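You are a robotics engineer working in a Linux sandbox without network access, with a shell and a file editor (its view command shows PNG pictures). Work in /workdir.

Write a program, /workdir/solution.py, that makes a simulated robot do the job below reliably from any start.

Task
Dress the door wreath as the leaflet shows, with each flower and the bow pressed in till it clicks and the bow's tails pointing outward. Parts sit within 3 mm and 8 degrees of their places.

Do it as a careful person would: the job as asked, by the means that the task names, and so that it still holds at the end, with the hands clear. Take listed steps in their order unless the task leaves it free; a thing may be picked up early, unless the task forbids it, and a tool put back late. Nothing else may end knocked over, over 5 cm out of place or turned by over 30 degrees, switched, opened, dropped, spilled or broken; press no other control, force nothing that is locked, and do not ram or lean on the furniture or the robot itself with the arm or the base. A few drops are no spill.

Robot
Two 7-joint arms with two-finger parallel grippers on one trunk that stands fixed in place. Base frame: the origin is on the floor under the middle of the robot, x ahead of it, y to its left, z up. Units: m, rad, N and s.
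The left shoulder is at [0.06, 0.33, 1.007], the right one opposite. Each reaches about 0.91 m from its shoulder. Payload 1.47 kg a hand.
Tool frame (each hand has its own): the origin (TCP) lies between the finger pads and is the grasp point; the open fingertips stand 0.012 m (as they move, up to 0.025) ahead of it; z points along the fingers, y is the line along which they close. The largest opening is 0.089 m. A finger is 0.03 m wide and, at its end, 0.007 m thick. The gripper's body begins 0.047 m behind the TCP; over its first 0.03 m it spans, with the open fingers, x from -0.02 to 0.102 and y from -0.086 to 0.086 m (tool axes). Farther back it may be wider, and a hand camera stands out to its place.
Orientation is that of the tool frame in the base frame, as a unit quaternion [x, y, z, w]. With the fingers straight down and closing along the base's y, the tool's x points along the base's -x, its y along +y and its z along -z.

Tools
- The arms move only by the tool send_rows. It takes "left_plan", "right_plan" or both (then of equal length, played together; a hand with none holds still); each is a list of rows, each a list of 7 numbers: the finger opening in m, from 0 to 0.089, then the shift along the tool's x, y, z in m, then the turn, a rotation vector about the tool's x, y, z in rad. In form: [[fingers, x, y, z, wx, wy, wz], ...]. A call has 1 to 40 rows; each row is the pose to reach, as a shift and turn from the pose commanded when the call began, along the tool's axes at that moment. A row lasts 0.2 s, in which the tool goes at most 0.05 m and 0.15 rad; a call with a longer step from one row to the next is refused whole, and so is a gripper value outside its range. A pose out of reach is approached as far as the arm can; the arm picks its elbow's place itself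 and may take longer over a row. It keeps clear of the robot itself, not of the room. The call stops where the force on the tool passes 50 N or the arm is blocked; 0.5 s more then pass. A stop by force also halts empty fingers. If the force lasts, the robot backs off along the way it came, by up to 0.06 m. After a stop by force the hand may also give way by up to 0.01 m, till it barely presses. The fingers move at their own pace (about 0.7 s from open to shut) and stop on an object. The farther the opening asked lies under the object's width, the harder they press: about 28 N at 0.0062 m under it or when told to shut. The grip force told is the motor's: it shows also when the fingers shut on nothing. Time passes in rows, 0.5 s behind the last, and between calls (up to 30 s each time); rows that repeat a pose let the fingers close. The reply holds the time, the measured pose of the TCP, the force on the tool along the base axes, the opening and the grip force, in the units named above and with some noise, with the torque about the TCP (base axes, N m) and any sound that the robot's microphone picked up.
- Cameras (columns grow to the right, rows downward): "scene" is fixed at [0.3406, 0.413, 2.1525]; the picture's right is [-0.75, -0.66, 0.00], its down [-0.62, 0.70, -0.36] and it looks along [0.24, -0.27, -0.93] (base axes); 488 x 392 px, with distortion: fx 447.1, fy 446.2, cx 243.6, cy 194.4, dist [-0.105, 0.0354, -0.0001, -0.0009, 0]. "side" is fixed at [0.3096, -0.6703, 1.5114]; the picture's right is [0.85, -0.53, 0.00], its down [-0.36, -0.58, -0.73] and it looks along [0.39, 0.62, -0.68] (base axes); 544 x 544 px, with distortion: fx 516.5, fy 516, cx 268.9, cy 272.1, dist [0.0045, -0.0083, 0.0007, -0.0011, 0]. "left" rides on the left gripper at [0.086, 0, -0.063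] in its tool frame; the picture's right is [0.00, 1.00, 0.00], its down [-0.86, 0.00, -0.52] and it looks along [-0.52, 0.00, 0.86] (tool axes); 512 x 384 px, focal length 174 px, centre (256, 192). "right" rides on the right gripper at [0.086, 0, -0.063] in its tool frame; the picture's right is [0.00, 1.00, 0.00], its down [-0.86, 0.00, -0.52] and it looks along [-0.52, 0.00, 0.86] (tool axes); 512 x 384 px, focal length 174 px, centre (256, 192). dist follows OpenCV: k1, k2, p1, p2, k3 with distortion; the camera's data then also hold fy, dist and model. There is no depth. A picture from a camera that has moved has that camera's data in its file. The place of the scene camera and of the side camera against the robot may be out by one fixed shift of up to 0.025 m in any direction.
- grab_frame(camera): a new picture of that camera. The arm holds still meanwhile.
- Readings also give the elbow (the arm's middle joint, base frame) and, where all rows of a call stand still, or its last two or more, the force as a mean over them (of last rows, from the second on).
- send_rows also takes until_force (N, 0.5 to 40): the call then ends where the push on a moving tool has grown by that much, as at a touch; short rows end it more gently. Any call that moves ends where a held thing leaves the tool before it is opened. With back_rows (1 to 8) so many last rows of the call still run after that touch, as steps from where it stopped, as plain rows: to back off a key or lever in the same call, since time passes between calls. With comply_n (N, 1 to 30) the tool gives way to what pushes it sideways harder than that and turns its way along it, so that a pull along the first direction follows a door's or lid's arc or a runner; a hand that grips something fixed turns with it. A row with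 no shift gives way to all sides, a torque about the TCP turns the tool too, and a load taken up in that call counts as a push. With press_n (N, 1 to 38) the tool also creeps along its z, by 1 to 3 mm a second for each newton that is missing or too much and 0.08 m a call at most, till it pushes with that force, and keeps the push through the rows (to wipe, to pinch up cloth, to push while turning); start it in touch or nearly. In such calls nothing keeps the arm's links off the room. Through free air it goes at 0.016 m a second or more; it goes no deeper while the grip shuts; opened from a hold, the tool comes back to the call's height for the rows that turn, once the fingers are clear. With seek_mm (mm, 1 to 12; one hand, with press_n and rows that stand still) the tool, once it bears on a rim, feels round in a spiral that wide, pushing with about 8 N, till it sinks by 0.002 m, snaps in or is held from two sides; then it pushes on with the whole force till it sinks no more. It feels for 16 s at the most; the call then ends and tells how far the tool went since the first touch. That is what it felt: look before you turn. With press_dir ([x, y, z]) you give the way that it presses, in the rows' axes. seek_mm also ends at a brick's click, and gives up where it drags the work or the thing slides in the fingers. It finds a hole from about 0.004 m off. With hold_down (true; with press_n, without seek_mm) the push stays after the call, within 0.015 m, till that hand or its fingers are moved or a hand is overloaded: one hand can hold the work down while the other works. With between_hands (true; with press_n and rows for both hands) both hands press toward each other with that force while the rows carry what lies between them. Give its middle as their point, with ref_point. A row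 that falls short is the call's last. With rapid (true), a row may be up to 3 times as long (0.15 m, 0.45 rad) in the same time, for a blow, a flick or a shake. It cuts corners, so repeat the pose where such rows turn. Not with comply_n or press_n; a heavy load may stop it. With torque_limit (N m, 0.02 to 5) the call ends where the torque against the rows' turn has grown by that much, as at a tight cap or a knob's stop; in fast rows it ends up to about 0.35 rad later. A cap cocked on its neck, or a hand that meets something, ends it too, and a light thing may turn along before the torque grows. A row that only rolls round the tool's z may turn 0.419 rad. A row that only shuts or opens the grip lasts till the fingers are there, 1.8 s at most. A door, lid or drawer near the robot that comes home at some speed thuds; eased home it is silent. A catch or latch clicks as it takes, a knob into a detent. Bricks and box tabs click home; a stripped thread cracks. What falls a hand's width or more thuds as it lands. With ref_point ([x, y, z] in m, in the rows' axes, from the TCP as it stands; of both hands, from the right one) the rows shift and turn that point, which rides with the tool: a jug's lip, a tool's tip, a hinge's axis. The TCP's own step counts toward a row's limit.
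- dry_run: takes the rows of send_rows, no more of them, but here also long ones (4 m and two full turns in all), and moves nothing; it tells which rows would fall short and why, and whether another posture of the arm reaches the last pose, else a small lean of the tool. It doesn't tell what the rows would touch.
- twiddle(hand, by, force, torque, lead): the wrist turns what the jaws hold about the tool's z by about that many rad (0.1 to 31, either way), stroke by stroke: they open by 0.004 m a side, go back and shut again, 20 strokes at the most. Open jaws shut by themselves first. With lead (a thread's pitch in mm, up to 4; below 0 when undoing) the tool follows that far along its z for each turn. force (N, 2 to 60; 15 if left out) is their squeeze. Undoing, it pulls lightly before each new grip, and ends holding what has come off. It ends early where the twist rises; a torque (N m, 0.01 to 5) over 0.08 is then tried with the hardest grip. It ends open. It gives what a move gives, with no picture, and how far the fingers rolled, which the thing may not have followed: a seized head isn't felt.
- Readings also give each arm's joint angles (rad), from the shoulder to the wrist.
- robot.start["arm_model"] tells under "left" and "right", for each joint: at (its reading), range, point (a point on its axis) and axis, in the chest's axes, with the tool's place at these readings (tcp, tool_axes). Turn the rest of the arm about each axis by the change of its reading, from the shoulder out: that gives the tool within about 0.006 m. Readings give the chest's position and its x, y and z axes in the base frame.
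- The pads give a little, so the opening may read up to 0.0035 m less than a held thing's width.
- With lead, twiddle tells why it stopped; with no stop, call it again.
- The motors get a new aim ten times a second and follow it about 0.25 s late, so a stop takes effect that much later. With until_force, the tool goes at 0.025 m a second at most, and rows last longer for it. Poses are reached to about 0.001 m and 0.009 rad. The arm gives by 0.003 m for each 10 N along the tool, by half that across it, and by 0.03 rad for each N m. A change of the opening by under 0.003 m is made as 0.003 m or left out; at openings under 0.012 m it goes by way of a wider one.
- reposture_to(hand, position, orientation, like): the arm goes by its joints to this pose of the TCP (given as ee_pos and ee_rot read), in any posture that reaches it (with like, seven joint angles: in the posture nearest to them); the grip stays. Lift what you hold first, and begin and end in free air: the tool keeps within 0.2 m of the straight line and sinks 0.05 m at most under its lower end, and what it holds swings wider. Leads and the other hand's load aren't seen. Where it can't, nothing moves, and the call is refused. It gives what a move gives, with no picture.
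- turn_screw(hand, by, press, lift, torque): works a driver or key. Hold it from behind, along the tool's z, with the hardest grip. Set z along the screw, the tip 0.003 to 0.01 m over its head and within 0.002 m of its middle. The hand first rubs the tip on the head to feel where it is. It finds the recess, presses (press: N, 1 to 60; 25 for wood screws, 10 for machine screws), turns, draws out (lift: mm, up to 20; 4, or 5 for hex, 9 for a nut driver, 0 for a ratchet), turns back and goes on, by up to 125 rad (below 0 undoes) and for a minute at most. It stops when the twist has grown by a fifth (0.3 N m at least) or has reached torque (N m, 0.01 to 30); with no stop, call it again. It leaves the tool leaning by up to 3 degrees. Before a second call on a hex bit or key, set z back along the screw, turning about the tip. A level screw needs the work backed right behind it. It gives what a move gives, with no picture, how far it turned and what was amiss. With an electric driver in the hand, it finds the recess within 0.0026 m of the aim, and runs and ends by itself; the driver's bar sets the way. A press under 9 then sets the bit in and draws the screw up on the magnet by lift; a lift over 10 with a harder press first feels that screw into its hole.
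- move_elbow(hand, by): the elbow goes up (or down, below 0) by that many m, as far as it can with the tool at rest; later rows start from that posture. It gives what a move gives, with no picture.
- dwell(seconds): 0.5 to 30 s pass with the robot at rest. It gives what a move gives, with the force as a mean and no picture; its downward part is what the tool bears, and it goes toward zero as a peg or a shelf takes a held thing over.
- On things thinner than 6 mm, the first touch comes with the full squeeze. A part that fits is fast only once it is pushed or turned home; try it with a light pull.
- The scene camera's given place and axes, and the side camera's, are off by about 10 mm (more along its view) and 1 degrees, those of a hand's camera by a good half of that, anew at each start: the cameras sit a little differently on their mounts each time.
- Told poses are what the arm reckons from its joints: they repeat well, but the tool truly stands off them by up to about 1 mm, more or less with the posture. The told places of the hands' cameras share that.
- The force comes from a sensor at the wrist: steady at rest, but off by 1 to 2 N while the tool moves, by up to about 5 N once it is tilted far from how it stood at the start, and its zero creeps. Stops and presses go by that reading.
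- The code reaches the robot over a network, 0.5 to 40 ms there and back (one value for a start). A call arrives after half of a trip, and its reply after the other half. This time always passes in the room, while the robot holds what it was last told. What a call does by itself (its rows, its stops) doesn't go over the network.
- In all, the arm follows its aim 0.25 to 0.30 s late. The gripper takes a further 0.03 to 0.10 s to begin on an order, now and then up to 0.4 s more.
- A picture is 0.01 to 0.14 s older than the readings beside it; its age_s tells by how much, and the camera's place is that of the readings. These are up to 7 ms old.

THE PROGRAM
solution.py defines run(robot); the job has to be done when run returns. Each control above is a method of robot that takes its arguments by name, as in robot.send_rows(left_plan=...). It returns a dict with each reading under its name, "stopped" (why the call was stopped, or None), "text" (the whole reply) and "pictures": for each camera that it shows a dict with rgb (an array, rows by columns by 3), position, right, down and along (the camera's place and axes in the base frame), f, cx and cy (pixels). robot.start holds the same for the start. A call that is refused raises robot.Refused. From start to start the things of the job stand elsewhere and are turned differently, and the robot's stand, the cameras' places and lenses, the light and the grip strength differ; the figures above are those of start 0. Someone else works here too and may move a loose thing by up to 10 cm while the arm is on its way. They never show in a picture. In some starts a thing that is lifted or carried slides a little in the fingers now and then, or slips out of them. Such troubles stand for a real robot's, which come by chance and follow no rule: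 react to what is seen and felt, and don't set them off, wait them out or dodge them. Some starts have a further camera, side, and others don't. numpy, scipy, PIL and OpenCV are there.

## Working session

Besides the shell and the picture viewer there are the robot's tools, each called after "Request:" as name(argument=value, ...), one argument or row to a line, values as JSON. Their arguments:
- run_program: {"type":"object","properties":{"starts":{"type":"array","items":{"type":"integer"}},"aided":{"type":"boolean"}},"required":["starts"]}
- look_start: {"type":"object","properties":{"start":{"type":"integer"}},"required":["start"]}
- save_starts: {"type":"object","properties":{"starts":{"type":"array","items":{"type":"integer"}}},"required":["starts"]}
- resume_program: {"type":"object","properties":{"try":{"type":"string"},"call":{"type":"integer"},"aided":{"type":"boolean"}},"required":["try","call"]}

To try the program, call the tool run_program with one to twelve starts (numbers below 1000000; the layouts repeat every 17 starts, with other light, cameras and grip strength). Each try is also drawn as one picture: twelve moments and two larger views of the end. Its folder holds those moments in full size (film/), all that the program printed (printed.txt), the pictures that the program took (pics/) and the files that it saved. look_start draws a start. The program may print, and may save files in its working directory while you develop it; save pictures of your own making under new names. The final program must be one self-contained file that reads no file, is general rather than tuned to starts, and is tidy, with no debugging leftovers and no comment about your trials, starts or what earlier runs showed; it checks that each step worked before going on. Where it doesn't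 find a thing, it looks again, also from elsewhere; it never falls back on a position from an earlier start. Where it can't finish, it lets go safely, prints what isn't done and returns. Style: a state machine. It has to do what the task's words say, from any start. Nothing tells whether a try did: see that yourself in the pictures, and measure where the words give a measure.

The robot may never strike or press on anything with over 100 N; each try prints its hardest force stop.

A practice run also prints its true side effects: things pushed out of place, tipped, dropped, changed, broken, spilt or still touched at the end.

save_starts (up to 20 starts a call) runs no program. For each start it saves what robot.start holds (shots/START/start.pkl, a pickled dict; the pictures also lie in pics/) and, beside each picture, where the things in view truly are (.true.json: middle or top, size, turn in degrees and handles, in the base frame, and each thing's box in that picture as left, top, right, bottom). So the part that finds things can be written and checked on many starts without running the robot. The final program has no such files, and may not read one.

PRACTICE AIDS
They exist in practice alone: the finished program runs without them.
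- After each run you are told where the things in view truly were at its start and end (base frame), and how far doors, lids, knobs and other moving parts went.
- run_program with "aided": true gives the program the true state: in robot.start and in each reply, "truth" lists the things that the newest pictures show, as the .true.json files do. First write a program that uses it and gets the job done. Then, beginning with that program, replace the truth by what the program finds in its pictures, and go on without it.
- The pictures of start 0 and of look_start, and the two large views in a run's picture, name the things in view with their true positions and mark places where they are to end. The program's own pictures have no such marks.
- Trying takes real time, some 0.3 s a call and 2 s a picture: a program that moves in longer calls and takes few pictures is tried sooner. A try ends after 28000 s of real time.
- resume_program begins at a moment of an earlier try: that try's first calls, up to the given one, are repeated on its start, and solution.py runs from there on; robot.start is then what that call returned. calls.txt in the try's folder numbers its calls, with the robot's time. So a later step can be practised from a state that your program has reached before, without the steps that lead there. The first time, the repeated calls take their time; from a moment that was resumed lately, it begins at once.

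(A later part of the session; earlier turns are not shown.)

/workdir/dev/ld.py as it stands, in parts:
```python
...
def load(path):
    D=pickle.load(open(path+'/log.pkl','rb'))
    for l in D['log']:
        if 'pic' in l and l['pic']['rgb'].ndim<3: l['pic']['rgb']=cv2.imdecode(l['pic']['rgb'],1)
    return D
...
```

Request:
run_program(
  starts=[34,35,36,37,38,39,40,41,42,43],
  aided=true,
)

```text
start 34: the program ran to its end; ended at 1922 s after 1363 calls; force stops 0; side effects: none; picture: runs/033_start34/film.png
truly, at the start (base frame, m): leaf collar middle [0.744, 0.395, 0.745], turned -174.0 degrees; leaf collar middle [0.805, 0.279, 0.745], turned 67.0 degrees; leaf collar middle [0.745, -0.165, 0.745], turned -26.0 degrees; leaf collar middle [0.745, -0.265, 0.745], turned 4.0 degrees; blue ribbon bow middle [0.857, -0.39, 0.759], turned -55.0 degrees; purple paper rose middle [0.495, -0.254, 0.752], turned -128.0 degrees; red paper gerbera middle [0.653, 0.537, 0.758], turned 166.0 degrees; white paper daisy middle [0.636, 0.35, 0.762], turned -90.0 degrees; pink paper rose middle [0.636, -0.322, 0.766], turned -90.0 degrees; yellow paper gerbera middle [0.688, -0.474, 0.758], turned -115.0 degrees; white paper daisy middle [0.512, 0.248, 0.758], turned 43.0 degrees; white paper daisy middle [0.636, -0.178, 0.762], turned -90.0 degrees; yellow paper gerbera middle [0.86, 0.48, 0.758], turned 69.0 degrees; pink paper rose middle [0.591, 0.24, 0.766], turned 72.0 degrees; white paper daisy middle [0.517, -0.145, 0.758], turned 72.0 degrees; red paper gerbera middle [0.556, -0.376, 0.758], turned -77.0 degrees
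truly, at the end (base frame, m): leaf collar middle [0.744, 0.395, 0.745], turned -174.0 degrees; leaf collar middle [0.611, 0.149, 0.766], turned 59.0 degrees; leaf collar middle [0.611, -0.049, 0.766], turned -42.0 degrees; leaf collar middle [0.833, -0.221, 0.745], turned 4.0 degrees; blue ribbon bow middle [0.547, 0.05, 0.767], turned -90.0 degrees; purple paper rose middle [0.573, -0.006, 0.77], turned -144.0 degrees; red paper gerbera middle [0.611, 0.149, 0.77], turned 131.0 degrees; white paper daisy middle [0.636, 0.35, 0.762], turned -90.0 degrees; pink paper rose middle [0.636, -0.322, 0.766], turned -90.0 degrees; yellow paper gerbera middle [0.688, -0.474, 0.758], turned -115.0 degrees; white paper daisy middle [0.512, 0.248, 0.758], turned 43.0 degrees; white paper daisy middle [0.636, -0.178, 0.762], turned -90.0 degrees; yellow paper gerbera middle [0.86, 0.48, 0.758], turned 69.0 degrees; pink paper rose middle [0.591, 0.24, 0.766], turned 72.0 degrees; white paper daisy middle [0.517, -0.145, 0.758], turned 72.0 degrees; red paper gerbera middle [0.611, -0.049, 0.77], turned -123.0 degrees

  [1897] press l
    [1907] heard: snap
   feel 17 True [0 0 0] left [-0.1 -0.5 19.1] dF [-0.4  0.5  1.2] 
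  [1908] check l
   fit #253 q0.88 at [0.548 0.051 0.768] tilt 0 | err [0.5 0.6 1.5] true tilt 0 yawerr 0.2
  [1915] review l
  [1919] finish l
The wreath is dressed.
.                                                                                                                                                                                                                                                                                                                                                                                                                                                                                                                                                                                                                                                                                                                                                                                                                                                                                                                                                                                                                                                                                                                                                                                                                                                                                                                                                                                                                                                                                                                                                                                                                                                                                                                                                                                                                                                                                                                                                                                                                                                                                                                                                                                                                                                                                        
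real 2066 pictures 256

start 35: the program ran to its end; ended at 1476 s after 1206 calls; force stops 0; side effects: dw rose on the floor; picture: runs/033_start35/film.png
truly, at the start (base frame, m): leaf collar middle [0.745, 0.468, 0.745], turned -179.0 degrees; leaf collar middle [0.778, 0.373, 0.745], turned -3.0 degrees; leaf collar middle [0.745, -0.065, 0.745], turned -26.0 degrees; leaf collar middle [0.729, -0.169, 0.745], turned -3.0 degrees; blue ribbon bow middle [0.62, -0.383, 0.759], turned 25.0 degrees; purple paper rose middle [0.54, -0.341, 0.752], turned 38.0 degrees; red paper gerbera middle [0.669, 0.639, 0.758], turned 76.0 degrees; white paper daisy middle [0.835, 0.474, 0.758], turned -58.0 degrees; pink paper rose middle [0.857, -0.099, 0.752], turned -63.0 degrees; yellow paper gerbera middle [0.544, -0.211, 0.762], turned -91.0 degrees; white paper daisy middle [0.631, 0.326, 0.753], turned 104.0 degrees; white paper daisy middle [0.621, -0.068, 0.762], turned -91.0 degrees; yellow paper gerbera middle [0.636, 0.522, 0.762], turned -90.0 degrees; pink paper rose middle [0.576, 0.326, 0.752], turned 5.0 degrees; white paper daisy middle [0.545, -0.067, 0.762], turned -91.0 degrees; red paper gerbera middle [0.621, -0.14, 0.762], turned -91.0 degrees
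truly, at the end (base frame, m): leaf collar middle [0.745, 0.468, 0.745], turned -179.0 degrees; leaf collar middle [0.612, 0.25, 0.766], turned -5.0 degrees; leaf collar middle [0.611, 0.052, 0.766], turned -117.0 degrees; leaf collar middle [0.729, -0.169, 0.745], turned -3.0 degrees; blue ribbon bow middle [0.58, 0.174, 0.782], turned 32.0 degrees; purple paper rose middle [0.318, -0.496, 0.012], turned -33.0 degrees; red paper gerbera middle [0.612, 0.25, 0.77], turned 41.0 degrees; white paper daisy middle [0.835, 0.474, 0.758], turned -58.0 degrees; pink paper rose middle [0.857, -0.099, 0.752], turned -63.0 degrees; yellow paper gerbera middle [0.544, -0.211, 0.762], turned -91.0 degrees; white paper daisy middle [0.631, 0.326, 0.753], turned 104.0 degrees; white paper daisy middle [0.621, -0.068, 0.762], turned -92.0 degrees; yellow paper gerbera middle [0.636, 0.522, 0.762], turned -90.0 degrees; pink paper rose middle [0.576, 0.326, 0.752], turned 5.0 degrees; white paper daisy middle [0.546, -0.067, 0.762], turned -89.0 degrees; red paper gerbera middle [0.611, 0.052, 0.77], turned -74.0 degrees
[1296] inspect l
   fit #213 q0.42 at [0.579 0.173 0.785] tilt 105 | err [-0.9 -1.3  3.5] true tilt 104 yawerr -141.3
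bow, inspect: the close pictures do not show it
  [1304] recover l
[1306] == bow 6
GIVEN UP bow 6
  [1468] review r
  [1472] finish r
The wreath is dressed.
.                                                                                                                                                                                                                                                                                                                                                                                                                                                                                                                                                                                                                                                                                                                                                                                                                                                                                                                                                                                                                                                                                                                                                                                                                                                                                                                                                                                                                                                                                                                                                                                                                                                                                                                                                                                                                                                                                                                                                                                                                                                                                                                                                                                                                                                                                        
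real 1517 pictures 267

start 36: the program ran to its end; ended at 1835 s after 1352 calls; force stops 0; side effects: none; picture: runs/033_start36/film.png
truly, at the start (base frame, m): leaf collar middle [0.784, 0.291, 0.745], turned -16.0 degrees; leaf collar middle [0.829, 0.166, 0.745], turned -166.0 degrees; leaf collar middle [0.738, -0.265, 0.745], turned -21.0 degrees; leaf collar middle [0.736, -0.373, 0.745], turned 7.0 degrees; blue ribbon bow middle [0.82, -0.552, 0.759], turned 68.0 degrees; purple paper rose middle [0.616, -0.563, 0.752], turned 143.0 degrees; red paper gerbera middle [0.507, 0.286, 0.758], turned -104.0 degrees; white paper daisy middle [0.636, 0.25, 0.762], turned -90.0 degrees; pink paper rose middle [0.864, -0.267, 0.752], turned 20.0 degrees; yellow paper gerbera middle [0.56, -0.422, 0.762], turned -90.0 degrees; white paper daisy middle [0.658, 0.14, 0.762], turned -31.0 degrees; white paper daisy middle [0.518, -0.234, 0.758], turned 94.0 degrees; yellow paper gerbera middle [0.661, 0.367, 0.758], turned 14.0 degrees; pink paper rose middle [0.641, 0.435, 0.752], turned -5.0 degrees; white paper daisy middle [0.548, -0.53, 0.758], turned -26.0 degrees; red paper gerbera middle [0.636, -0.35, 0.762], turned -90.0 degrees
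truly, at the end (base frame, m): leaf collar middle [0.605, 0.058, 0.768], turned 5.0 degrees; leaf collar middle [0.829, 0.166, 0.745], turned -166.0 degrees; leaf collar middle [0.599, -0.139, 0.773], turned -37.0 degrees; leaf collar middle [0.736, -0.373, 0.745], turned 7.0 degrees; blue ribbon bow middle [0.538, -0.038, 0.769], turned -96.0 degrees; purple paper rose middle [0.562, -0.095, 0.774], turned 131.0 degrees; red paper gerbera middle [0.605, 0.058, 0.772], turned -135.0 degrees; white paper daisy middle [0.636, 0.25, 0.762], turned -90.0 degrees; pink paper rose middle [0.864, -0.267, 0.752], turned 20.0 degrees; yellow paper gerbera middle [0.56, -0.422, 0.762], turned -90.0 degrees; white paper daisy middle [0.642, 0.132, 0.753], turned -1.0 degrees; white paper daisy middle [0.518, -0.234, 0.758], turned 94.0 degrees; yellow paper gerbera middle [0.661, 0.367, 0.758], turned 14.0 degrees; pink paper rose middle [0.641, 0.435, 0.752], turned -5.0 degrees; white paper daisy middle [0.548, -0.53, 0.758], turned -26.0 degrees; red paper gerbera middle [0.599, -0.139, 0.776], turned -64.0 degrees
11] press r
    [1820] heard: snap
   feel 17 True [-5  0  0] left [ 1.1  0.4 22. ] dF [ 0.2 -1.4  2.2] 
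  [1822] check r
   fit #263 q0.82 at [ 0.538 -0.038  0.769] tilt 0 | err [0.2 0.3 0.1] true tilt 3 yawerr 0.8
  [1828] review r
  [1832] finish r
The wreath is dressed.
.                                                                                                                                                                                                                                                                                                                                                                                                                                                                                                                                                                                                                                                                                                                                                                                                                                                                                                                                                                                                                                                                                                                                                                                                                                                                                                                                                                                                                                                                                                                                                                                                                                                                                                                                                                                                                                                                                                                                                                                                                                                                                                                                                                                                                                                                                        
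real 2057 pictures 266

start 37: the program ran to its end; ended at 1615 s after 1233 calls; force stops 0; side effects: dw bow on the floor; picture: runs/033_start37/film.png
truly, at the start (base frame, m): leaf collar middle [0.754, 0.376, 0.745], turned -174.0 degrees; leaf collar middle [0.761, 0.262, 0.745], turned 67.0 degrees; leaf collar middle [0.761, -0.181, 0.745], turned 116.0 degrees; leaf collar middle [0.852, -0.369, 0.745], turned 165.0 degrees; blue ribbon bow middle [0.604, -0.447, 0.759], turned -44.0 degrees; purple paper rose middle [0.53, -0.413, 0.752], turned -11.0 degrees; red paper gerbera middle [0.56, 0.422, 0.762], turned -90.0 degrees; white paper daisy middle [0.751, 0.525, 0.758], turned 95.0 degrees; pink paper rose middle [0.835, -0.286, 0.752], turned -138.0 degrees; yellow paper gerbera middle [0.566, -0.293, 0.762], turned -89.0 degrees; white paper daisy middle [0.507, 0.273, 0.758], turned 2.0 degrees; white paper daisy middle [0.815, -0.479, 0.758], turned 79.0 degrees; yellow paper gerbera middle [0.636, 0.422, 0.762], turned -90.0 degrees; pink paper rose middle [0.602, 0.522, 0.752], turned -3.0 degrees; white paper daisy middle [0.529, -0.194, 0.762], turned -108.0 degrees; red paper gerbera middle [0.642, -0.22, 0.762], turned -89.0 degrees
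truly, at the end (base frame, m): leaf collar middle [0.754, 0.376, 0.745], turned -174.0 degrees; leaf collar middle [0.613, 0.15, 0.766], turned 88.0 degrees; leaf collar middle [0.612, -0.048, 0.766], turned 36.0 degrees; leaf collar middle [0.852, -0.369, 0.745], turned 165.0 degrees; blue ribbon bow middle [0.206, 0.138, 0.014], turned -61.0 degrees; purple paper rose middle [0.574, -0.005, 0.77], turned 12.0 degrees; red paper gerbera middle [0.613, 0.15, 0.77], turned -117.0 degrees; white paper daisy middle [0.751, 0.525, 0.758], turned 95.0 degrees; pink paper rose middle [0.835, -0.286, 0.752], turned -138.0 degrees; yellow paper gerbera middle [0.566, -0.293, 0.762], turned -89.0 degrees; white paper daisy middle [0.507, 0.273, 0.758], turned 2.0 degrees; white paper daisy middle [0.815, -0.479, 0.758], turned 79.0 degrees; yellow paper gerbera middle [0.636, 0.422, 0.762], turned -90.0 degrees; pink paper rose middle [0.602, 0.522, 0.752], turned -3.0 degrees; white paper daisy middle [0.529, -0.194, 0.762], turned -108.0 degrees; red paper gerbera middle [0.612, -0.048, 0.77], turned -77.0 degrees
l
  [1430] inspect l
   fit #199 q0.00 at [0.566 0.045 0.728] tilt 0
   fit #199 q0.00 at [0.55  0.052 0.728] tilt 94
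bow, inspect: the close pictures do not show it
  [1440] recover l
[1443] == bow 6
GIVEN UP bow 6
  [1607] review r
  [1611] finish r
The wreath is dressed.
.                                                                                                                                                                                                                                                                                                                                                                                                                                                                                                                                                                                                                                                                                                                                                                                                                                                                                                                                                                                                                                                                                                                                                                                                                                                                                                                                                                                                                                                                                                                                                                                                                                                                                                                                                                                                                                                                                                                                                                                                                                                                                                                                                                                                                                                                                        
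real 1761 pictures 253

start 38: the program ran to its end; ended at 2578 s after 1815 calls; force stops 0; side effects: none; picture: runs/033_start38/film.png
truly, at the start (base frame, m): leaf collar middle [0.866, 0.327, 0.745], turned -91.0 degrees; leaf collar middle [0.829, 0.203, 0.745], turned 164.0 degrees; leaf collar middle [0.745, -0.265, 0.745], turned -26.0 degrees; leaf collar middle [0.73, -0.371, 0.745], turned -2.0 degrees; blue ribbon bow middle [0.857, -0.492, 0.759], turned -119.0 degrees; purple paper rose middle [0.881, -0.326, 0.752], turned 79.0 degrees; red paper gerbera middle [0.673, 0.309, 0.762], turned 2.0 degrees; white paper daisy middle [0.5, 0.157, 0.758], turned -40.0 degrees; pink paper rose middle [0.701, -0.534, 0.752], turned -96.0 degrees; yellow paper gerbera middle [0.549, -0.469, 0.758], turned -144.0 degrees; white paper daisy middle [0.528, 0.417, 0.758], turned -5.0 degrees; white paper daisy middle [0.636, -0.278, 0.762], turned -90.0 degrees; yellow paper gerbera middle [0.613, 0.414, 0.758], turned 45.0 degrees; pink paper rose middle [0.709, 0.193, 0.752], turned 73.0 degrees; white paper daisy middle [0.509, -0.378, 0.758], turned 168.0 degrees; red paper gerbera middle [0.515, -0.252, 0.758], turned 43.0 degrees
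truly, at the end (base frame, m): leaf collar middle [0.866, 0.327, 0.745], turned -91.0 degrees; leaf collar middle [0.613, 0.051, 0.766], turned 150.0 degrees; leaf collar middle [0.611, -0.147, 0.766], turned -36.0 degrees; leaf collar middle [0.73, -0.371, 0.745], turned -2.0 degrees; blue ribbon bow middle [0.666, -0.056, 0.77], turned -70.0 degrees; purple paper rose middle [0.573, -0.103, 0.77], turned 8.0 degrees; red paper gerbera middle [0.613, 0.051, 0.77], turned -26.0 degrees; white paper daisy middle [0.5, 0.157, 0.758], turned -40.0 degrees; pink paper rose middle [0.701, -0.534, 0.752], turned -96.0 degrees; yellow paper gerbera middle [0.549, -0.469, 0.758], turned -144.0 degrees; white paper daisy middle [0.528, 0.417, 0.758], turned -5.0 degrees; white paper daisy middle [0.636, -0.278, 0.762], turned -90.0 degrees; yellow paper gerbera middle [0.613, 0.414, 0.758], turned 45.0 degrees; pink paper rose middle [0.709, 0.193, 0.752], turned 73.0 degrees; white paper daisy middle [0.509, -0.378, 0.758], turned 168.0 degrees; red paper gerbera middle [0.611, -0.147, 0.77], turned 67.0 degrees
el 2.0 False [18  0  0] left [ 0.5 -0.6  0.4] dF [0.2 0.1 0. ] 
   grip True w0.0595 asked 0.0559 gap 0.0588 f 7.2
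  [2555] stage r
   feel 2.0 False [20 35  0] left [0.3 0.5 0.7] dF [ 0.  -0.1 -0.4] 
GIVEN UP bow 6
  [2571] review r
  [2574] finish r
The wreath is dressed.
.                                                                                                                                                                                                                                                                                                                                                                                                                                                                                                                                                                                                                                                                                                                                                                                                                                                                                                                                                                                                                                                                                                                                                                                                                                                                                                                                                                                                                                                                                                                                                                                                                                                                                                                                                                                                                                                                                                                                                                                                                                                                                                                                                                                                                                                                                        
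real 2803 pictures 335

start 39: the program ran to its end; ended at 1169 s after 868 calls; force stops 0; side effects: none; picture: runs/033_start39/film.png
truly, at the start (base frame, m): leaf collar middle [0.843, 0.272, 0.745], turned 160.0 degrees; leaf collar middle [0.875, 0.158, 0.745], turned -170.0 degrees; leaf collar middle [0.739, -0.286, 0.745], turned -7.0 degrees; leaf collar middle [0.731, -0.403, 0.745], turned -171.0 degrees; blue ribbon bow middle [0.848, -0.34, 0.763], turned -94.0 degrees; purple paper rose middle [0.536, -0.493, 0.752], turned -21.0 degrees; red paper gerbera middle [0.56, 0.322, 0.762], turned -90.0 degrees; white paper daisy middle [0.573, 0.42, 0.758], turned -159.0 degrees; pink paper rose middle [0.636, -0.422, 0.766], turned -90.0 degrees; yellow paper gerbera middle [0.515, -0.408, 0.758], turned 178.0 degrees; white paper daisy middle [0.513, 0.184, 0.758], turned 170.0 degrees; white paper daisy middle [0.636, -0.278, 0.762], turned -90.0 degrees; yellow paper gerbera middle [0.683, 0.238, 0.758], turned 126.0 degrees; pink paper rose middle [0.786, 0.425, 0.752], turned 8.0 degrees; white paper daisy middle [0.511, -0.268, 0.758], turned 56.0 degrees; red paper gerbera middle [0.7, -0.502, 0.758], turned 40.0 degrees
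truly, at the end (base frame, m): leaf collar middle [0.615, 0.051, 0.766], turned -172.0 degrees; leaf collar middle [0.875, 0.158, 0.745], turned -170.0 degrees; leaf collar middle [0.609, -0.146, 0.766], turned -108.0 degrees; leaf collar middle [0.731, -0.403, 0.745], turned -171.0 degrees; blue ribbon bow middle [0.548, -0.046, 0.767], turned -91.0 degrees; purple paper rose middle [0.573, -0.102, 0.77], turned 87.0 degrees; red paper gerbera middle [0.615, 0.052, 0.77], turned -116.0 degrees; white paper daisy middle [0.573, 0.42, 0.758], turned -159.0 degrees; pink paper rose middle [0.636, -0.422, 0.766], turned -90.0 degrees; yellow paper gerbera middle [0.515, -0.408, 0.758], turned 178.0 degrees; white paper daisy middle [0.513, 0.184, 0.758], turned 170.0 degrees; white paper daisy middle [0.636, -0.278, 0.762], turned -90.0 degrees; yellow paper gerbera middle [0.683, 0.238, 0.758], turned 126.0 degrees; pink paper rose middle [0.786, 0.425, 0.752], turned 8.0 degrees; white paper daisy middle [0.511, -0.268, 0.758], turned 56.0 degrees; red paper gerbera middle [0.609, -0.146, 0.77], turned 72.0 degrees
45] press r
    [1155] heard: snap
   feel 17 True [-1  0  0] left [ 0.7  0.4 19.2] dF [-0.3  0.2  0. ] 
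  [1156] check r
   fit #168 q0.90 at [ 0.548 -0.046  0.769] tilt 0 | err [0.3 0.3 1.8] true tilt 0 yawerr 0.4
  [1162] review r
  [1166] finish r
The wreath is dressed.
.                                                                                                                                                                                                                                                                                                                                                                                                                                                                                                                                                                                                                                                                                                                                                                                                                                                                                                                                                                                                                                                                                                                                                                                                                                                                                                                                                                                                                                                                                                                                                                                                                                                                                                                                                                                                                                                                                                                                                                                                                                                                                                                                                                                                                                                                                        
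real 1231 pictures 171

start 40: the program ran to its end; ended at 1429 s after 1106 calls; force stops 0; side effects: dw bow on the floor; picture: runs/033_start40/film.png
truly, at the start (base frame, m): leaf collar middle [0.726, 0.413, 0.745], turned -98.0 degrees; leaf collar middle [0.778, 0.273, 0.745], turned -140.0 degrees; leaf collar middle [0.82, -0.17, 0.745], turned 58.0 degrees; leaf collar middle [0.884, -0.383, 0.745], turned -7.0 degrees; blue ribbon bow middle [0.755, -0.476, 0.759], turned -23.0 degrees; purple paper rose middle [0.558, -0.403, 0.752], turned -61.0 degrees; red paper gerbera middle [0.56, 0.422, 0.762], turned -90.0 degrees; white paper daisy middle [0.633, 0.52, 0.758], turned -44.0 degrees; pink paper rose middle [0.764, -0.276, 0.752], turned -32.0 degrees; yellow paper gerbera middle [0.522, -0.289, 0.761], turned 144.0 degrees; white paper daisy middle [0.56, 0.278, 0.762], turned -90.0 degrees; white paper daisy middle [0.627, -0.429, 0.758], turned 5.0 degrees; yellow paper gerbera middle [0.636, 0.422, 0.762], turned -90.0 degrees; pink paper rose middle [0.522, 0.508, 0.752], turned 153.0 degrees; white paper daisy middle [0.507, -0.173, 0.758], turned -66.0 degrees; red paper gerbera middle [0.635, -0.241, 0.762], turned -89.0 degrees
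truly, at the end (base frame, m): leaf collar middle [0.726, 0.413, 0.745], turned -98.0 degrees; leaf collar middle [0.612, 0.15, 0.766], turned -99.0 degrees; leaf collar middle [0.82, -0.17, 0.745], turned 58.0 degrees; leaf collar middle [0.611, -0.048, 0.766], turned -148.0 degrees; blue ribbon bow middle [0.276, -0.022, 0.015], turned -143.0 degrees; purple paper rose middle [0.574, -0.005, 0.77], turned 162.0 degrees; red paper gerbera middle [0.612, 0.15, 0.77], turned -117.0 degrees; white paper daisy middle [0.633, 0.52, 0.758], turned -44.0 degrees; pink paper rose middle [0.764, -0.276, 0.752], turned -32.0 degrees; yellow paper gerbera middle [0.509, -0.29, 0.754], turned 134.0 degrees; white paper daisy middle [0.56, 0.278, 0.762], turned -90.0 degrees; white paper daisy middle [0.627, -0.429, 0.758], turned 5.0 degrees; yellow paper gerbera middle [0.636, 0.422, 0.762], turned -90.0 degrees; pink paper rose middle [0.522, 0.508, 0.752], turned 153.0 degrees; white paper daisy middle [0.507, -0.173, 0.758], turned -66.0 degrees; red paper gerbera middle [0.612, -0.048, 0.77], turned -75.0 degrees
r
  [1245] inspect r
   fit #178 q0.00 at [0.568 0.045 0.733] tilt 0
   fit #178 q0.00 at [0.551 0.057 0.734] tilt 88
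bow, inspect: the close pictures do not show it
  [1258] recover l
[1261] == bow 6
GIVEN UP bow 6
  [1421] review r
  [1426] finish r
The wreath is dressed.
.                                                                                                                                                                                                                                                                                                                                                                                                                                                                                                                                                                                                                                                                                                                                                                                                                                                                                                                                                                                                                                                                                                                                                                                                                                                                                                                                                                                                                                                                                                                                                                                                                                                                                                                                                                                                                                                                                                                                                                                                                                                                                                                                                                                                                                                                                        
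real 1485 pictures 232

start 41: the program ran to its end; ended at 893 s after 683 calls; force stops 0; side effects: none; picture: runs/033_start41/film.png
truly, at the start (base frame, m): leaf collar middle [0.737, 0.412, 0.745], turned 151.0 degrees; leaf collar middle [0.792, 0.275, 0.745], turned 29.0 degrees; leaf collar middle [0.745, -0.165, 0.745], turned -26.0 degrees; leaf collar middle [0.754, -0.275, 0.745], turned 2.0 degrees; blue ribbon bow middle [0.937, -0.237, 0.759], turned 89.0 degrees; purple paper rose middle [0.568, -0.245, 0.766], turned -88.0 degrees; red paper gerbera middle [0.554, 0.518, 0.758], turned 24.0 degrees; white paper daisy middle [0.636, 0.35, 0.762], turned -90.0 degrees; pink paper rose middle [0.617, -0.392, 0.752], turned -170.0 degrees; yellow paper gerbera middle [0.57, -0.317, 0.762], turned -88.0 degrees; white paper daisy middle [0.56, 0.278, 0.762], turned -90.0 degrees; white paper daisy middle [0.641, -0.171, 0.762], turned -88.0 degrees; yellow paper gerbera middle [0.637, 0.469, 0.758], turned 106.0 degrees; pink paper rose middle [0.487, 0.357, 0.75], turned -173.0 degrees; white paper daisy middle [0.517, -0.182, 0.753], turned 106.0 degrees; red paper gerbera middle [0.705, -0.464, 0.758], turned -170.0 degrees
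truly, at the end (base frame, m): leaf collar middle [0.737, 0.412, 0.745], turned 151.0 degrees; leaf collar middle [0.613, 0.15, 0.766], turned 64.0 degrees; leaf collar middle [0.745, -0.165, 0.745], turned -26.0 degrees; leaf collar middle [0.611, -0.047, 0.766], turned 32.0 degrees; blue ribbon bow middle [0.548, 0.052, 0.767], turned -92.0 degrees; purple paper rose middle [0.573, -0.004, 0.77], turned -165.0 degrees; red paper gerbera middle [0.613, 0.15, 0.77], turned -14.0 degrees; white paper daisy middle [0.636, 0.35, 0.762], turned -90.0 degrees; pink paper rose middle [0.617, -0.392, 0.752], turned -170.0 degrees; yellow paper gerbera middle [0.57, -0.317, 0.762], turned -88.0 degrees; white paper daisy middle [0.56, 0.278, 0.762], turned -90.0 degrees; white paper daisy middle [0.641, -0.171, 0.762], turned -88.0 degrees; yellow paper gerbera middle [0.637, 0.469, 0.758], turned 106.0 degrees; pink paper rose middle [0.487, 0.357, 0.75], turned -173.0 degrees; white paper daisy middle [0.517, -0.182, 0.753], turned 106.0 degrees; red paper gerbera middle [0.611, -0.047, 0.77], turned -134.0 degrees

  [867] press r
    [877] heard: snap
   feel 17 True [-1  0  0] left [ 0.7  0.5 19.1] dF [-0.3 -0.1 -0.3] 
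  [878] check r
   fit #134 q0.91 at [0.549 0.052 0.769] tilt 0 | err [ 0.6 -0.4  1.6] true tilt 0 yawerr 0.6
  [885] review r
  [889] finish r
The wreath is dressed.
.                                                                                                                                                                                                                                                                                                                                                                                                                                                                                                                                                                                                                                                                                                                                                                                                                                                                                                                                                                                                                                                                                                                                                                                                                                                                                                                                                                                                                                                                                                                                                                                                                                                                                                                                                                                                                                                                                                                                                                                                                                                                                                                                                                                                                                                                                        
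real 922 pictures 137

start 42: the program ran to its end; ended at 1928 s after 1570 calls; force stops 0; side effects: dw bow on the floor; dw rose on the floor; picture: runs/033_start42/film.png
truly, at the start (base frame, m): leaf collar middle [0.873, 0.304, 0.745], turned 131.0 degrees; leaf collar middle [0.733, 0.185, 0.745], turned -168.0 degrees; leaf collar middle [0.729, -0.289, 0.745], turned -11.0 degrees; leaf collar middle [0.86, -0.461, 0.745], turned 134.0 degrees; blue ribbon bow middle [0.747, -0.548, 0.759], turned 85.0 degrees; purple paper rose middle [0.636, -0.223, 0.752], turned 63.0 degrees; red paper gerbera middle [0.497, 0.319, 0.758], turned 148.0 degrees; white paper daisy middle [0.731, 0.395, 0.758], turned -74.0 degrees; pink paper rose middle [0.847, -0.288, 0.752], turned -163.0 degrees; yellow paper gerbera middle [0.509, -0.44, 0.754], turned 57.0 degrees; white paper daisy middle [0.702, 0.297, 0.758], turned 87.0 degrees; white paper daisy middle [0.715, -0.376, 0.758], turned -17.0 degrees; yellow paper gerbera middle [0.601, 0.408, 0.758], turned 79.0 degrees; pink paper rose middle [0.555, 0.23, 0.766], turned -87.0 degrees; white paper daisy middle [0.56, -0.278, 0.762], turned -90.0 degrees; red paper gerbera middle [0.631, -0.527, 0.758], turned -113.0 degrees
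truly, at the end (base frame, m): leaf collar middle [0.613, 0.05, 0.766], turned -100.0 degrees; leaf collar middle [0.733, 0.185, 0.745], turned -168.0 degrees; leaf collar middle [0.611, -0.148, 0.766], turned -166.0 degrees; leaf collar middle [0.86, -0.461, 0.745], turned 134.0 degrees; blue ribbon bow middle [0.37, -0.239, 0.021], turned -64.0 degrees; purple paper rose middle [0.574, 0.007, 0.77], turned 87.0 degrees; red paper gerbera middle [0.613, 0.05, 0.77], turned 123.0 degrees; white paper daisy middle [0.731, 0.395, 0.758], turned -74.0 degrees; pink paper rose middle [0.847, -0.288, 0.752], turned -163.0 degrees; yellow paper gerbera middle [0.509, -0.44, 0.754], turned 57.0 degrees; white paper daisy middle [0.702, 0.297, 0.758], turned 87.0 degrees; white paper daisy middle [0.715, -0.376, 0.758], turned -17.0 degrees; yellow paper gerbera middle [0.601, 0.408, 0.758], turned 79.0 degrees; pink paper rose middle [0.555, 0.23, 0.766], turned -87.0 degrees; white paper daisy middle [0.56, -0.278, 0.762], turned -90.0 degrees; red paper gerbera middle [0.611, -0.148, 0.77], turned -80.0 degrees
DROP at [ 0.54 -0.04  0.88]
  [1746] recover r
  [1748] inspect r
   fit #282 q0.00 at [ 0.52  -0.037  0.741] tilt 92
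bow, inspect: the close pictures do not show it
  [1756] recover r
[1759] == bow 6
GIVEN UP bow 6
  [1921] review r
  [1924] finish r
The wreath is dressed.
.                                                                                                                                                                                                                                                                                                                                                                                                                                                                                                                                                                                                                                                                                                                                                                                                                                                                                                                                                                                                                                                                                                                                                                                                                                                                                                                                                                                                                                                                                                                                                                                                                                                                                                                                                                                                                                                                                                                                                                                                                                                                                                                                                                                                                                                                                        
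real 2043 pictures 336

start 43: the program ran to its end; ended at 1206 s after 861 calls; force stops 0; side effects: none; picture: runs/033_start43/film.png
truly, at the start (base frame, m): leaf collar middle [0.74, 0.375, 0.745], turned -171.0 degrees; leaf collar middle [0.811, 0.244, 0.745], turned -3.0 degrees; leaf collar middle [0.745, -0.215, 0.745], turned -26.0 degrees; leaf collar middle [0.864, -0.25, 0.745], turned 15.0 degrees; blue ribbon bow middle [0.633, -0.495, 0.759], turned 83.0 degrees; purple paper rose middle [0.542, -0.457, 0.752], turned 160.0 degrees; red paper gerbera middle [0.56, 0.372, 0.762], turned -90.0 degrees; white paper daisy middle [0.849, 0.407, 0.758], turned -70.0 degrees; pink paper rose middle [0.821, -0.525, 0.752], turned -47.0 degrees; yellow paper gerbera middle [0.56, -0.372, 0.762], turned -90.0 degrees; white paper daisy middle [0.567, 0.501, 0.758], turned -45.0 degrees; white paper daisy middle [0.636, -0.228, 0.762], turned -90.0 degrees; yellow paper gerbera middle [0.74, 0.462, 0.758], turned 96.0 degrees; pink paper rose middle [0.508, 0.215, 0.752], turned -93.0 degrees; white paper daisy middle [0.523, -0.201, 0.762], turned -117.0 degrees; red paper gerbera middle [0.636, -0.3, 0.762], turned -90.0 degrees
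truly, at the end (base frame, m): leaf collar middle [0.74, 0.375, 0.745], turned -171.0 degrees; leaf collar middle [0.614, 0.1, 0.766], turned -3.0 degrees; leaf collar middle [0.745, -0.215, 0.745], turned -26.0 degrees; leaf collar middle [0.611, -0.097, 0.766], turned -87.0 degrees; blue ribbon bow middle [0.548, 0.002, 0.767], turned -91.0 degrees; purple paper rose middle [0.574, -0.054, 0.77], turned -30.0 degrees; red paper gerbera middle [0.613, 0.1, 0.77], turned -117.0 degrees; white paper daisy middle [0.849, 0.407, 0.758], turned -70.0 degrees; pink paper rose middle [0.821, -0.525, 0.752], turned -47.0 degrees; yellow paper gerbera middle [0.56, -0.372, 0.762], turned -90.0 degrees; white paper daisy middle [0.567, 0.501, 0.758], turned -45.0 degrees; white paper daisy middle [0.636, -0.228, 0.762], turned -90.0 degrees; yellow paper gerbera middle [0.74, 0.462, 0.758], turned 96.0 degrees; pink paper rose middle [0.508, 0.215, 0.752], turned -93.0 degrees; white paper daisy middle [0.523, -0.201, 0.762], turned -117.0 degrees; red paper gerbera middle [0.612, -0.097, 0.77], turned -76.0 degrees
81] press r
    [1191] heard: snap
   feel 17 True [-1  0  0] left [ 0.7  0.9 18.9] dF [ 0.  -0.1  0.2] 
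  [1192] check r
   fit #166 q0.88 at [0.549 0.002 0.768] tilt 0 | err [ 0.7 -0.3  1.3] true tilt 0 yawerr 0.2
  [1199] review r
  [1202] finish r
The wreath is dressed.
.                                                                                                                                                                                                                                                                                                                                                                                                                                                                                                                                                                                                                                                                                                                                                                                                                                                                                                                                                                                                                                                                                                                                                                                                                                                                                                                                                                                                                                                                                                                                                                                                                                                                                                                                                                                                                                                                                                                                                                                                                                                                                                                                                                                                                                                                                        
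real 1292 pictures 169
```

```bash
cd /workdir; for d in runs/033_*; do echo "# $d"; grep -v '^ \|^\[\|^\.\|^real\|^$' $d/printed.txt | sed -E 's/, (measure|insert): DROP at/ D/; s/purple //; s/\[ ?/[/; s/ +/ /g' | tr '\n' ';' | cut -c1-1500; echo; done
```

```text
# runs/033_start34
collar, pick: the fingers did not get hold of it;collar D [0.58 -0.06 0.85];rose D [0.63 0.06 0.9 ];rose D [0.56 0.11 0.85];rose D [0.63 -0.06 0.9 ];rose, inspect: the close pictures do not show it;rose D [0.55 0.01 0.88];bow D [0.57 0.01 0.88];bow D [0.56 0.08 0.87];bow D [0.55 0.08 0.85];bow, pick: stopped in row 3 (left hand): the held thing left the tool; the commanded pose is now the measured one;bow, pick: stopped in row 3 (left hand): the held thing left the tool; the commanded pose is now the measured one;bow D [0.56 0.08 0.86];bow D [0.64 0.09 0.91];bow, pick: the fingers did not get hold of it;bow D [0.56 0.06 0.84];bow D [0.64 0.06 0.9 ];bow D [0.64 0.06 0.9 ];bow, pick: the fingers met something on the way down;DRAGGED bow from [0.633 0.091 0.771] planned [ 42. -17.] got [ 22. -13. 2.] tilt 45 -> 32;bow D [0.64 0.07 0.9 ];bow, insert: it has slid in the fingers on the way;The wreath is dressed.;

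# runs/033_start35
collar, pick: it is no longer where it was seen;collar D [0.64 -0.08 0.9 ];collar D [0.65 -0.09 0.89];collar, measure: stopped in row 8 (right hand): the held thing left the tool; the commanded pose is now the measured one;rose D [0.64 0.18 0.9 ];rose D [0.57 0.2 0.88];rose D [0.55 -0.31 0.88];rose, inspect: the close pictures do not show it;GIVEN UP rose 7;bow D [0.59 0.08 0.89];bow D [0.57 0.18 0.88];bow, pick: the fingers did not get hold of it;bow D [0.61 0.15 0.9 ];bow D [0.56 0.18 0.88];bow, inspect: the close pictures do not show it;GIVEN UP bow 6;The wreath is dressed.;

# runs/033_start36
collar D [0.58 0.06 0.85];collar D [0.61 0.05 0.83];collar D [0.58 0.06 0.85];collar, pick: it is no longer where it was seen;collar D [0.56 -0.11 0.91];collar D [0.58 -0.16 0.84];collar D [0.56 -0.15 0.89];rose D [0.65 0.07 0.9 ];rose D [0.58 0.02 0.84];rose D [0.56 -0.1 0.87];rose D [0.64 -0.06 0.9 ];rose, inspect: the close pictures do not show it;bow D [0.54 -0.07 0.85];bow, pick: the fingers did not get hold of it;bow D [0.57 -0.08 0.88];DRAGGED bow from [0.586 -0.018 0.782] planned [ 23. -39.] got [ 6. -8. -0.] tilt 47 -> 48;bow D [0.63 -0.06 0.9 ];bow D [0.55 -0.04 0.87];bow D [0.63 -0.08 0.91];bow D [0.55 -0.07 0.87];bow D [0.57 -0.07 0.88];bow, inspect: the close pictures do not show it;bow D [0.61 -0.06 0.9 ];bow D [0.57 -0.03 0.88];The wreath is dressed.;

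# runs/033_start37
collar D [0.58 0.16 0.85];collar D [0.58 0.16 0.85];collar D [0.56 -0.09 0.91];collar D [0.58 -0.06 0.85];collar D [0.58 -0.07 0.84];rose D [0.64 0.07 0.9 ];rose D [0.64 0.08 0.9 ];rose D [0.56 -0.04 0.95];rose D [0.56 -0.04 0.95];rose, insert: it has slid in the fingers on the way;bow D [0.6 0.01 0.89];bow D [0.66 0.09 0.88];bow D [0.56 0.05 0.85];bow, inspect: the close pictures do not show it;GIVEN UP bow 6;The wreath is dressed.;

# runs/033_start38
collar, pick: it is no longer where it was seen;collar D [0.78 -0.24 0.88];collar D [0.58 -0.16 0.85];rose D [0.64 0.06 0.9 ];rose, pick: stopped in row 5 (left hand): the held thing left the tool; the commanded pose is now the measured one;rose D [0.64 -0.08 0.9 ];rose, insert: it has slid in the fingers on the way;rose D [0.57 -0.09 0.84];rose, pick: it is no longer where it was seen;bow D [0.55 -0.05 0.84];bow D [0.66 -0.06 0.89];bow D [0.64 -0.08 0.9 ];bow D [0.6 -0.08 0.89];bow D [0.57 -0.03 0.83];bow, pick: stopped in row 3 (right hand): the held thing left the tool; the commanded pose is now the measured one;bow, pick: stopped in row 3 (right hand): the held thing left the tool; the commanded pose is now the measured one;bow D [0.56 -0.05 0.88];bow D [0.58 -0.07 0.88];bow D [0.55 -0.06 0.88];GIVEN UP bow 6;The wreath is dressed.;

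# runs/033_start39
collar D [0.57 0.09 0.91];collar D [0.58 0.06 0.84];collar D [0.58 0.06 0.85];collar D [0.56 -0.11 0.91];collar D [0.58 -0.16 0.85];rose D [0.57 0.02 0.88];rose, inspect: the close pictures do not show it;rose D [0.55 -0.01 0.85];rose, insert: it has slid in the fingers on the way;The wreath is dressed.;

# runs/033_start40
collar D [0.58 0.16 0.85];collar D [0.58 0.16 0.84];collar D [0.56 0.15 0.89];collar D [0.56 -0.09 0.92];collar D [0.58 -0.06 0.85];collar D [0.58 -0.06 0.85];rose D [0.58 0.1 0.88];rose D [0.64 0.06 0.9 ];rose D [0.58 -0.04 0.88];rose D [0.56 -0. 0.85];bow D [0.56 0.05 0.85];bow, inspect: the close pictures do not show it;GIVEN UP bow 6;The wreath is dressed.;

# runs/033_start41
collar D [0.58 0.16 0.85];collar D [0.55 0.11 0.91];collar D [0.58 0.16 0.85];collar D [0.61 -0.05 0.83];rose D [0.6 -0.17 0.88];The wreath is dressed.;

# runs/033_start42
collar D [0.58 0.07 0.85];collar D [0.56 0.09 0.9 ];collar D [0.56 0.09 0.91];collar D [0.58 -0.16 0.85];collar D [0.61 -0.15 0.83];collar D [0.56 -0.11 0.91];rose D [0.55 -0. 0.86];rose, inspect: the close pictures do not show it;rose D [0.64 -0.06 0.9 ];rose, insert: it has slid in the fingers on the way;GIVEN UP rose 7;bow D [0.64 -0.08 0.91];bow D [0.63 -0.08 0.9 ];bow, pick: the fingers did not get hold of it;bow D [0.64 -0.07 0.9 ];bow D [0.56 -0.04 0.84];bow D [0.57 -0.04 0.84];bow D [0.55 -0.05 0.83];bow D [0.58 -0.08 0.88];bow D [0.53 -0.06 0.85];bow, pick: the fingers did not get hold of it;bow D [0.54 -0.04 0.88];bow, inspect: the close pictures do not show it;GIVEN UP bow 6;The wreath is dressed.;

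# runs/033_start43
collar D [0.58 0.12 0.84];collar D [0.56 0.11 0.88];collar D [0.61 0.1 0.82];collar D [0.56 -0.09 0.91];rose D [0.57 0.09 0.86];rose D [0.64 0.05 0.9 ];rose D [0.56 -0.05 0.88];rose D [0.56 -0.05 0.83];The wreath is dressed.;
```

```bash
cd /workdir && grep -n 'socket \[' runs/033_start36/printed.txt | cut -c1-130; awk '/bow, .*DROP/{n++} n>=8' runs/033_start38/printed.txt | grep -v 'like\|^\.' | sed 's/left \[.*dF/dF/' | cut -c1-120 | head -70
```

```text
23:   socket [0.6122 0.0487 0.7712] moved [ 0.4 -0.6  0. ] [ 0.6808 -0.05    0.7672] 0.003
46:   socket [0.6124 0.0492 0.7712] moved [0.2 0.5 0. ] [ 0.6806 -0.0497  0.7672] -0.001
98:   socket [ 0.6118 -0.1489  0.7707] moved [-0.4  0.1  0. ] [ 0.6802 -0.0504  0.7667] -0.003
113:   socket [ 0.6114 -0.1489  0.7707] moved [-0.4  0.   0. ] [ 0.6801 -0.0506  0.7667] -0.006
133:   socket [0.6121 0.0503 0.7712] moved [-0.7  1.   0. ] [ 0.6797 -0.049   0.7672] -0.007
167:   socket [0.5745 0.0078 0.7667] moved [1. 1. 0.] [ 0.6797 -0.0497  0.7667] -0.017
184:   socket [ 0.5724 -0.1038  0.7667] moved [-0.2 -0.2  0. ] [ 0.6795 -0.0499  0.7667] -0.017
226:   socket [ 0.5726 -0.1038  0.7667] moved [ 0.3 -0.   0. ] [ 0.6797 -0.0498  0.7667] -0.016
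291:   socket [ 0.552  -0.0461  0.7667] moved [-7.8  1.8  0. ] [ 0.6719 -0.0495  0.7667] -0.029
365:   socket [ 0.5493 -0.0399  0.7667] moved [-2.7  6.2  0. ] [ 0.6689 -0.0493  0.7667] -0.079
bow, insert: DROP at [ 0.55 -0.06  0.88]
  [2066] recover r
  [2068] inspect r
   reposture right True [ 0.45 -0.11  0.95] [29 20  0] [-1.1  1.1  1.4  2.3 -0.9  0.1 -0.4]
   fit #282 q0.54 at [ 0.544 -0.021  0.782] tilt 90 | err [0.4 0.5 1.1] true tilt 90 yawerr -90.8
  [2079] pick r
   feel 2.0 False [ 66  -5 -10] dF [-0.1 -0.1  0. ] 
   grip True w0.0595 asked 0.0559 gap 0.0588 f 7.6
  [2095] stage r
   feel 2.0 True [20 45  0] dF [0.2 0.1 0.9] 
  [2112] inspect r
   fit #286 q0.61 at [ 0.664 -0.057  0.769] tilt 68 | err [ 0.3 -0.2 -1.4] true tilt 69 yawerr 2.1
  [2120] pick r
   feel 2.0 False [22  0  0] dF [-0.1 -0.2 -0.2] 
   grip True w0.0595 asked 0.0559 gap 0.0588 f 7.7
  [2134] stage r
   feel 2.0 False [20 35  0] dF [0.4 0.  1.7] 
  [2150] inspect r
   fit #290 q0.60 at [ 0.666 -0.057  0.768] tilt 68 | err [ 0.2  0.1 -1.5] true tilt 69 yawerr 1.1
  [2159] pick r
   feel 2.0 False [19  0  0] dF [0.3 0.  0.1] 
   grip True w0.0595 asked 0.0559 gap 0.0588 f 7.8
  [2174] stage r
   feel 2.0 False [20 35  0] dF [-0.3  0.   0.1] 
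  [2189] inspect r
   fit #294 q0.59 at [ 0.667 -0.055  0.768] tilt 68 | err [-0.5  0.2 -1.7] true tilt 69 yawerr 1.1
  [2196] pick r
   feel 2.0 False [21  0  0] dF [ 0.1 -0.1  0.4] 
   grip True w0.0595 asked 0.0559 gap 0.0588 f 7.6
  [2212] stage r
   feel 2.0 False [20 35  0] dF [ 0.3 -0.1  0.1] 
  [2227] inspect r
   fit #298 q0.61 at [ 0.668 -0.056  0.768] tilt 68 | err [ 0.5 -0.2 -2.2] true tilt 69 yawerr 1.3
  [2234] pick r
   feel 2.0 False [17  0  0] dF [0.  0.  0.1] 
   grip True w0.0595 asked 0.0559 gap 0.0588 f 7.3
  [2250] stage r
   feel 2.0 False [20 35  0] dF [0.  0.  0.1] 
  [2265] inspect r
   fit #302 q0.61 at [ 0.667 -0.055  0.768] tilt 68 | err [-0.1 -0.2 -1.8] true tilt 69 yawerr 0.5
  [2273] pick r
   feel 2.0 False [20  0  0] dF [0.  0.1 0.2] 
   grip True w0.0595 asked 0.0559 gap 0.0588 f 7.7
  [2288] stage r
   feel 2.0 False [20 35  0] dF [0.1 0.  0.1] 
  [2303] inspect r
   fit #306 q0.63 at [ 0.666 -0.056  0.768] tilt 68 | err [ 0.3 -0.3 -2. ] true tilt 69 yawerr 1.0
  [2311] pick r
   feel 2.0 False [20  0  0] dF [ 0.2 -0.2  0.1] 
   grip True w0.0595 asked 0.0559 gap 0.0588 f 7.8
  [2326] stage r
   feel 2.0 False [20 35  0] dF [-0.2 -0.1  0.3] 
  [2342] inspect r
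   fit #310 q0.60 at [ 0.667 -0.057  0.767] tilt 68 | err [ 0.2  0.2 -2.6] true tilt 69 yawerr 0.3
  [2349] pick r
   feel 2.0 False [21  0  0] dF [0.2 0.2 0.1] 
   grip True w0.0595 asked 0.0559 gap 0.0588 f 7.6
  [2364] stage r
   feel 2.0 False [20 35  0] dF [ 0.3 -0.2  0.1] 
  [2380] inspect r
   fit #314 q0.60 at [ 0.665 -0.056  0.768] tilt 68 | err [-0.4  0.5 -1.9] true tilt 69 yawerr 1.2
  [2387] pick r
   feel 2.0 False [20  0  0] dF [0.  0.  0.1] 
   grip True w0.0595 asked 0.0559 gap 0.0588 f 7.6
  [2403] stage r
   feel 2.0 False [20 35  0] dF [-0.1  0.   0.1] 
  [2418] inspect r
   fit #318 q0.60 at [ 0.666 -0.056  0.768] tilt 68 | err [-0.1  0.5 -1.6] true tilt 69 yawerr -0.1
  [2426] pick r
   feel 2.0 False [18  0  0] dF [ 0.1 -0.3 -0.1] 
```

```bash
cd /workdir && python - <<'E'
import pickle,glob,numpy as np
D=pickle.load(open(glob.glob('runs/033_start36/**/log.pkl',recursive=True)[0],'rb')); last={}
for n,l in enumerate(D['log']):
    for t in l['truth'] or []:
        if 'red' in t['name'] and t['centre'][2]>0.768 and abs(t['centre'][0]-0.61)<0.02 and t['centre'][2]<0.78:
            k=t['centre'][1]>-0.05; c=np.array(t['centre'])
            if k not in last or np.abs(c-last[k]).max()>0.0015: print(n,round(l['time']),l['tag'],l['kind'],c,t['tilt']); last[k]=c
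E
sed -n 236,292p runs/033_start36/printed.txt | grep -v 'like\|^\.' | sed 's/left \[.*dF/dF/' | cut -c1-130
```

```text
106 645 check red gerbera [ 0.61  -0.148  0.771] 0
117 724 check red gerbera [0.613 0.05  0.771] 0
200 1390 inspect bow [0.604 0.053 0.772] 2
200 1390 inspect bow [ 0.602 -0.144  0.775] 2
214 1473 measure bow [0.606 0.053 0.772] 2
237 1644 inspect bow [0.603 0.058 0.772] 3
237 1644 inspect bow [ 0.599 -0.14   0.776] 3
263 1826 check bow [0.605 0.058 0.772] 3
  [1214] inspect r
   fit #175 q0.90 at [ 0.821 -0.552  0.759] tilt 0 | err [ 0.6  0.5 -0.5] true tilt 0 yawerr 0.1
  [1224] pick r
   feel 2.0 False [-22  20   0] dF [-0.2 -0.4  0. ] 
   grip True w0.0595 asked 0.0559 gap 0.0592 f 7.6
  [1239] measure r
   held #179 q[0.88, 0.85, 0.87] foot moved [ 0.6  2.5 -1.1] turned [-2.  0. -1.] at [ 0.639 -0.075  0.873] tilt 22 | err [-0.5 -0
  [1256] insert r
bow, insert: DROP at [ 0.54 -0.07  0.85]
  [1260] recover r
  [1262] inspect r
   fit #182 q0.48 at [ 0.554 -0.047  0.762] tilt 0 | err [-3.3 -0.5 -2.9] true tilt 35 yawerr 1.4
   fit #182 q0.81 at [ 0.557 -0.047  0.765] tilt 34 | err [-0.3  0.3  0.3] true tilt 35 yawerr 8.0
  [1270] pick r
   feel 2.0 False [-21  35  10] dF [0.1 0.1 0.2] 
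   grip False w0.015 asked 0.0176 gap 0.0211 f 8.0
bow, pick: the fingers did not get hold of it
  [1283] recover r
  [1284] inspect r
   fit #186 q0.48 at [ 0.552 -0.047  0.761] tilt 0 | err [-2.6  0.2 -4.1] true tilt 35 yawerr 0.7
   fit #186 q0.81 at [ 0.555 -0.046  0.765] tilt 35 | err [ 0.2  0.9 -0.2] true tilt 35 yawerr 6.6
  [1294] pick r
   feel 2.0 False [-16  10  10] dF [-0.2  0.   0.3] 
   grip True w0.015 asked 0.0145 gap 0.0175 f 6.9
  [1308] measure r
   held #190 q[0.74, 0.59, 0.7] foot moved [ 3.5 -0.2 -0.7] turned [ 2.  8. -1.] at [ 0.649 -0.07   0.875] tilt 11 | err [-0.5 -0.
  [1325] insert r
bow, insert: DROP at [ 0.57 -0.08  0.88]
  [1329] recover r
  [1331] inspect r
   fit #193 q0.28 at [ 0.592 -0.015  0.776] tilt 0 | err [15.7  4.6  2.1] true tilt 47 yawerr -99.6
   fit #193 q0.62 at [ 0.575 -0.021  0.775] tilt 47 | err [-0.6 -0.7  1.1] true tilt 47 yawerr -1.8
  [1340] pick r
  [1340] drag r
   feel 2.0 True [31  0  0] dF [-0.1 -0.2  0.6] 
   feel 6.0 False [31  0  0] dF [-0.9 -0.6  3.1] 
   feel 10.0 False [31  0  0] dF [ 1.   0.6 -4.2] 
  [1356] inspect r
   fit #196 q0.81 at [ 0.58  -0.03   0.778] tilt 48 | err [ 0.5 -0.7 -0.1] true tilt 48 yawerr -19.7
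DRAGGED bow from [ 0.586 -0.018  0.782] planned [ 23. -39.] got [ 6. -8. -0.] tilt 47 -> 48
  [1364] pick r
   feel 2.0 False [74 20 25] dF [0.  0.1 1.1] 
   grip True w0.015 asked 0.0145 gap 0.0168 f 5.0
  [1378] measure r
    [1382] heard: thud
bow, measure: DROP at [ 0.63 -0.06  0.9 ]
  [1384] recover r
  [1385] inspect r
   fit #200 q0.81 at [ 0.626 -0.03   0.764] tilt 45 | err [ 0.3  0.3 -0.4] true tilt 47 yawerr -1.2
  [1395] pick r
   feel 2.0 False [ -8 -15   0] dF [-0.1 -0.3  0.1] 
   grip True w0.015 asked 0.0145 gap 0.0168 f 6.2
  [1409] measure r
   held #204 q[0.84, 0.84, 0.82] foot moved [-0.9  2.1 -1.1] turned [-0. -2. -0.] at [ 0.645 -0.064  0.877] tilt 25 | err [ 0.5 -0
  [1426] insert r
   socket [ 0.552  -0.0461  0.7667] moved [-7.8  1.8  0. ] [ 0.6719 -0.0495  0.7667] -0.029
bow, insert: DROP at [ 0.55 -0.04  0.87]
```

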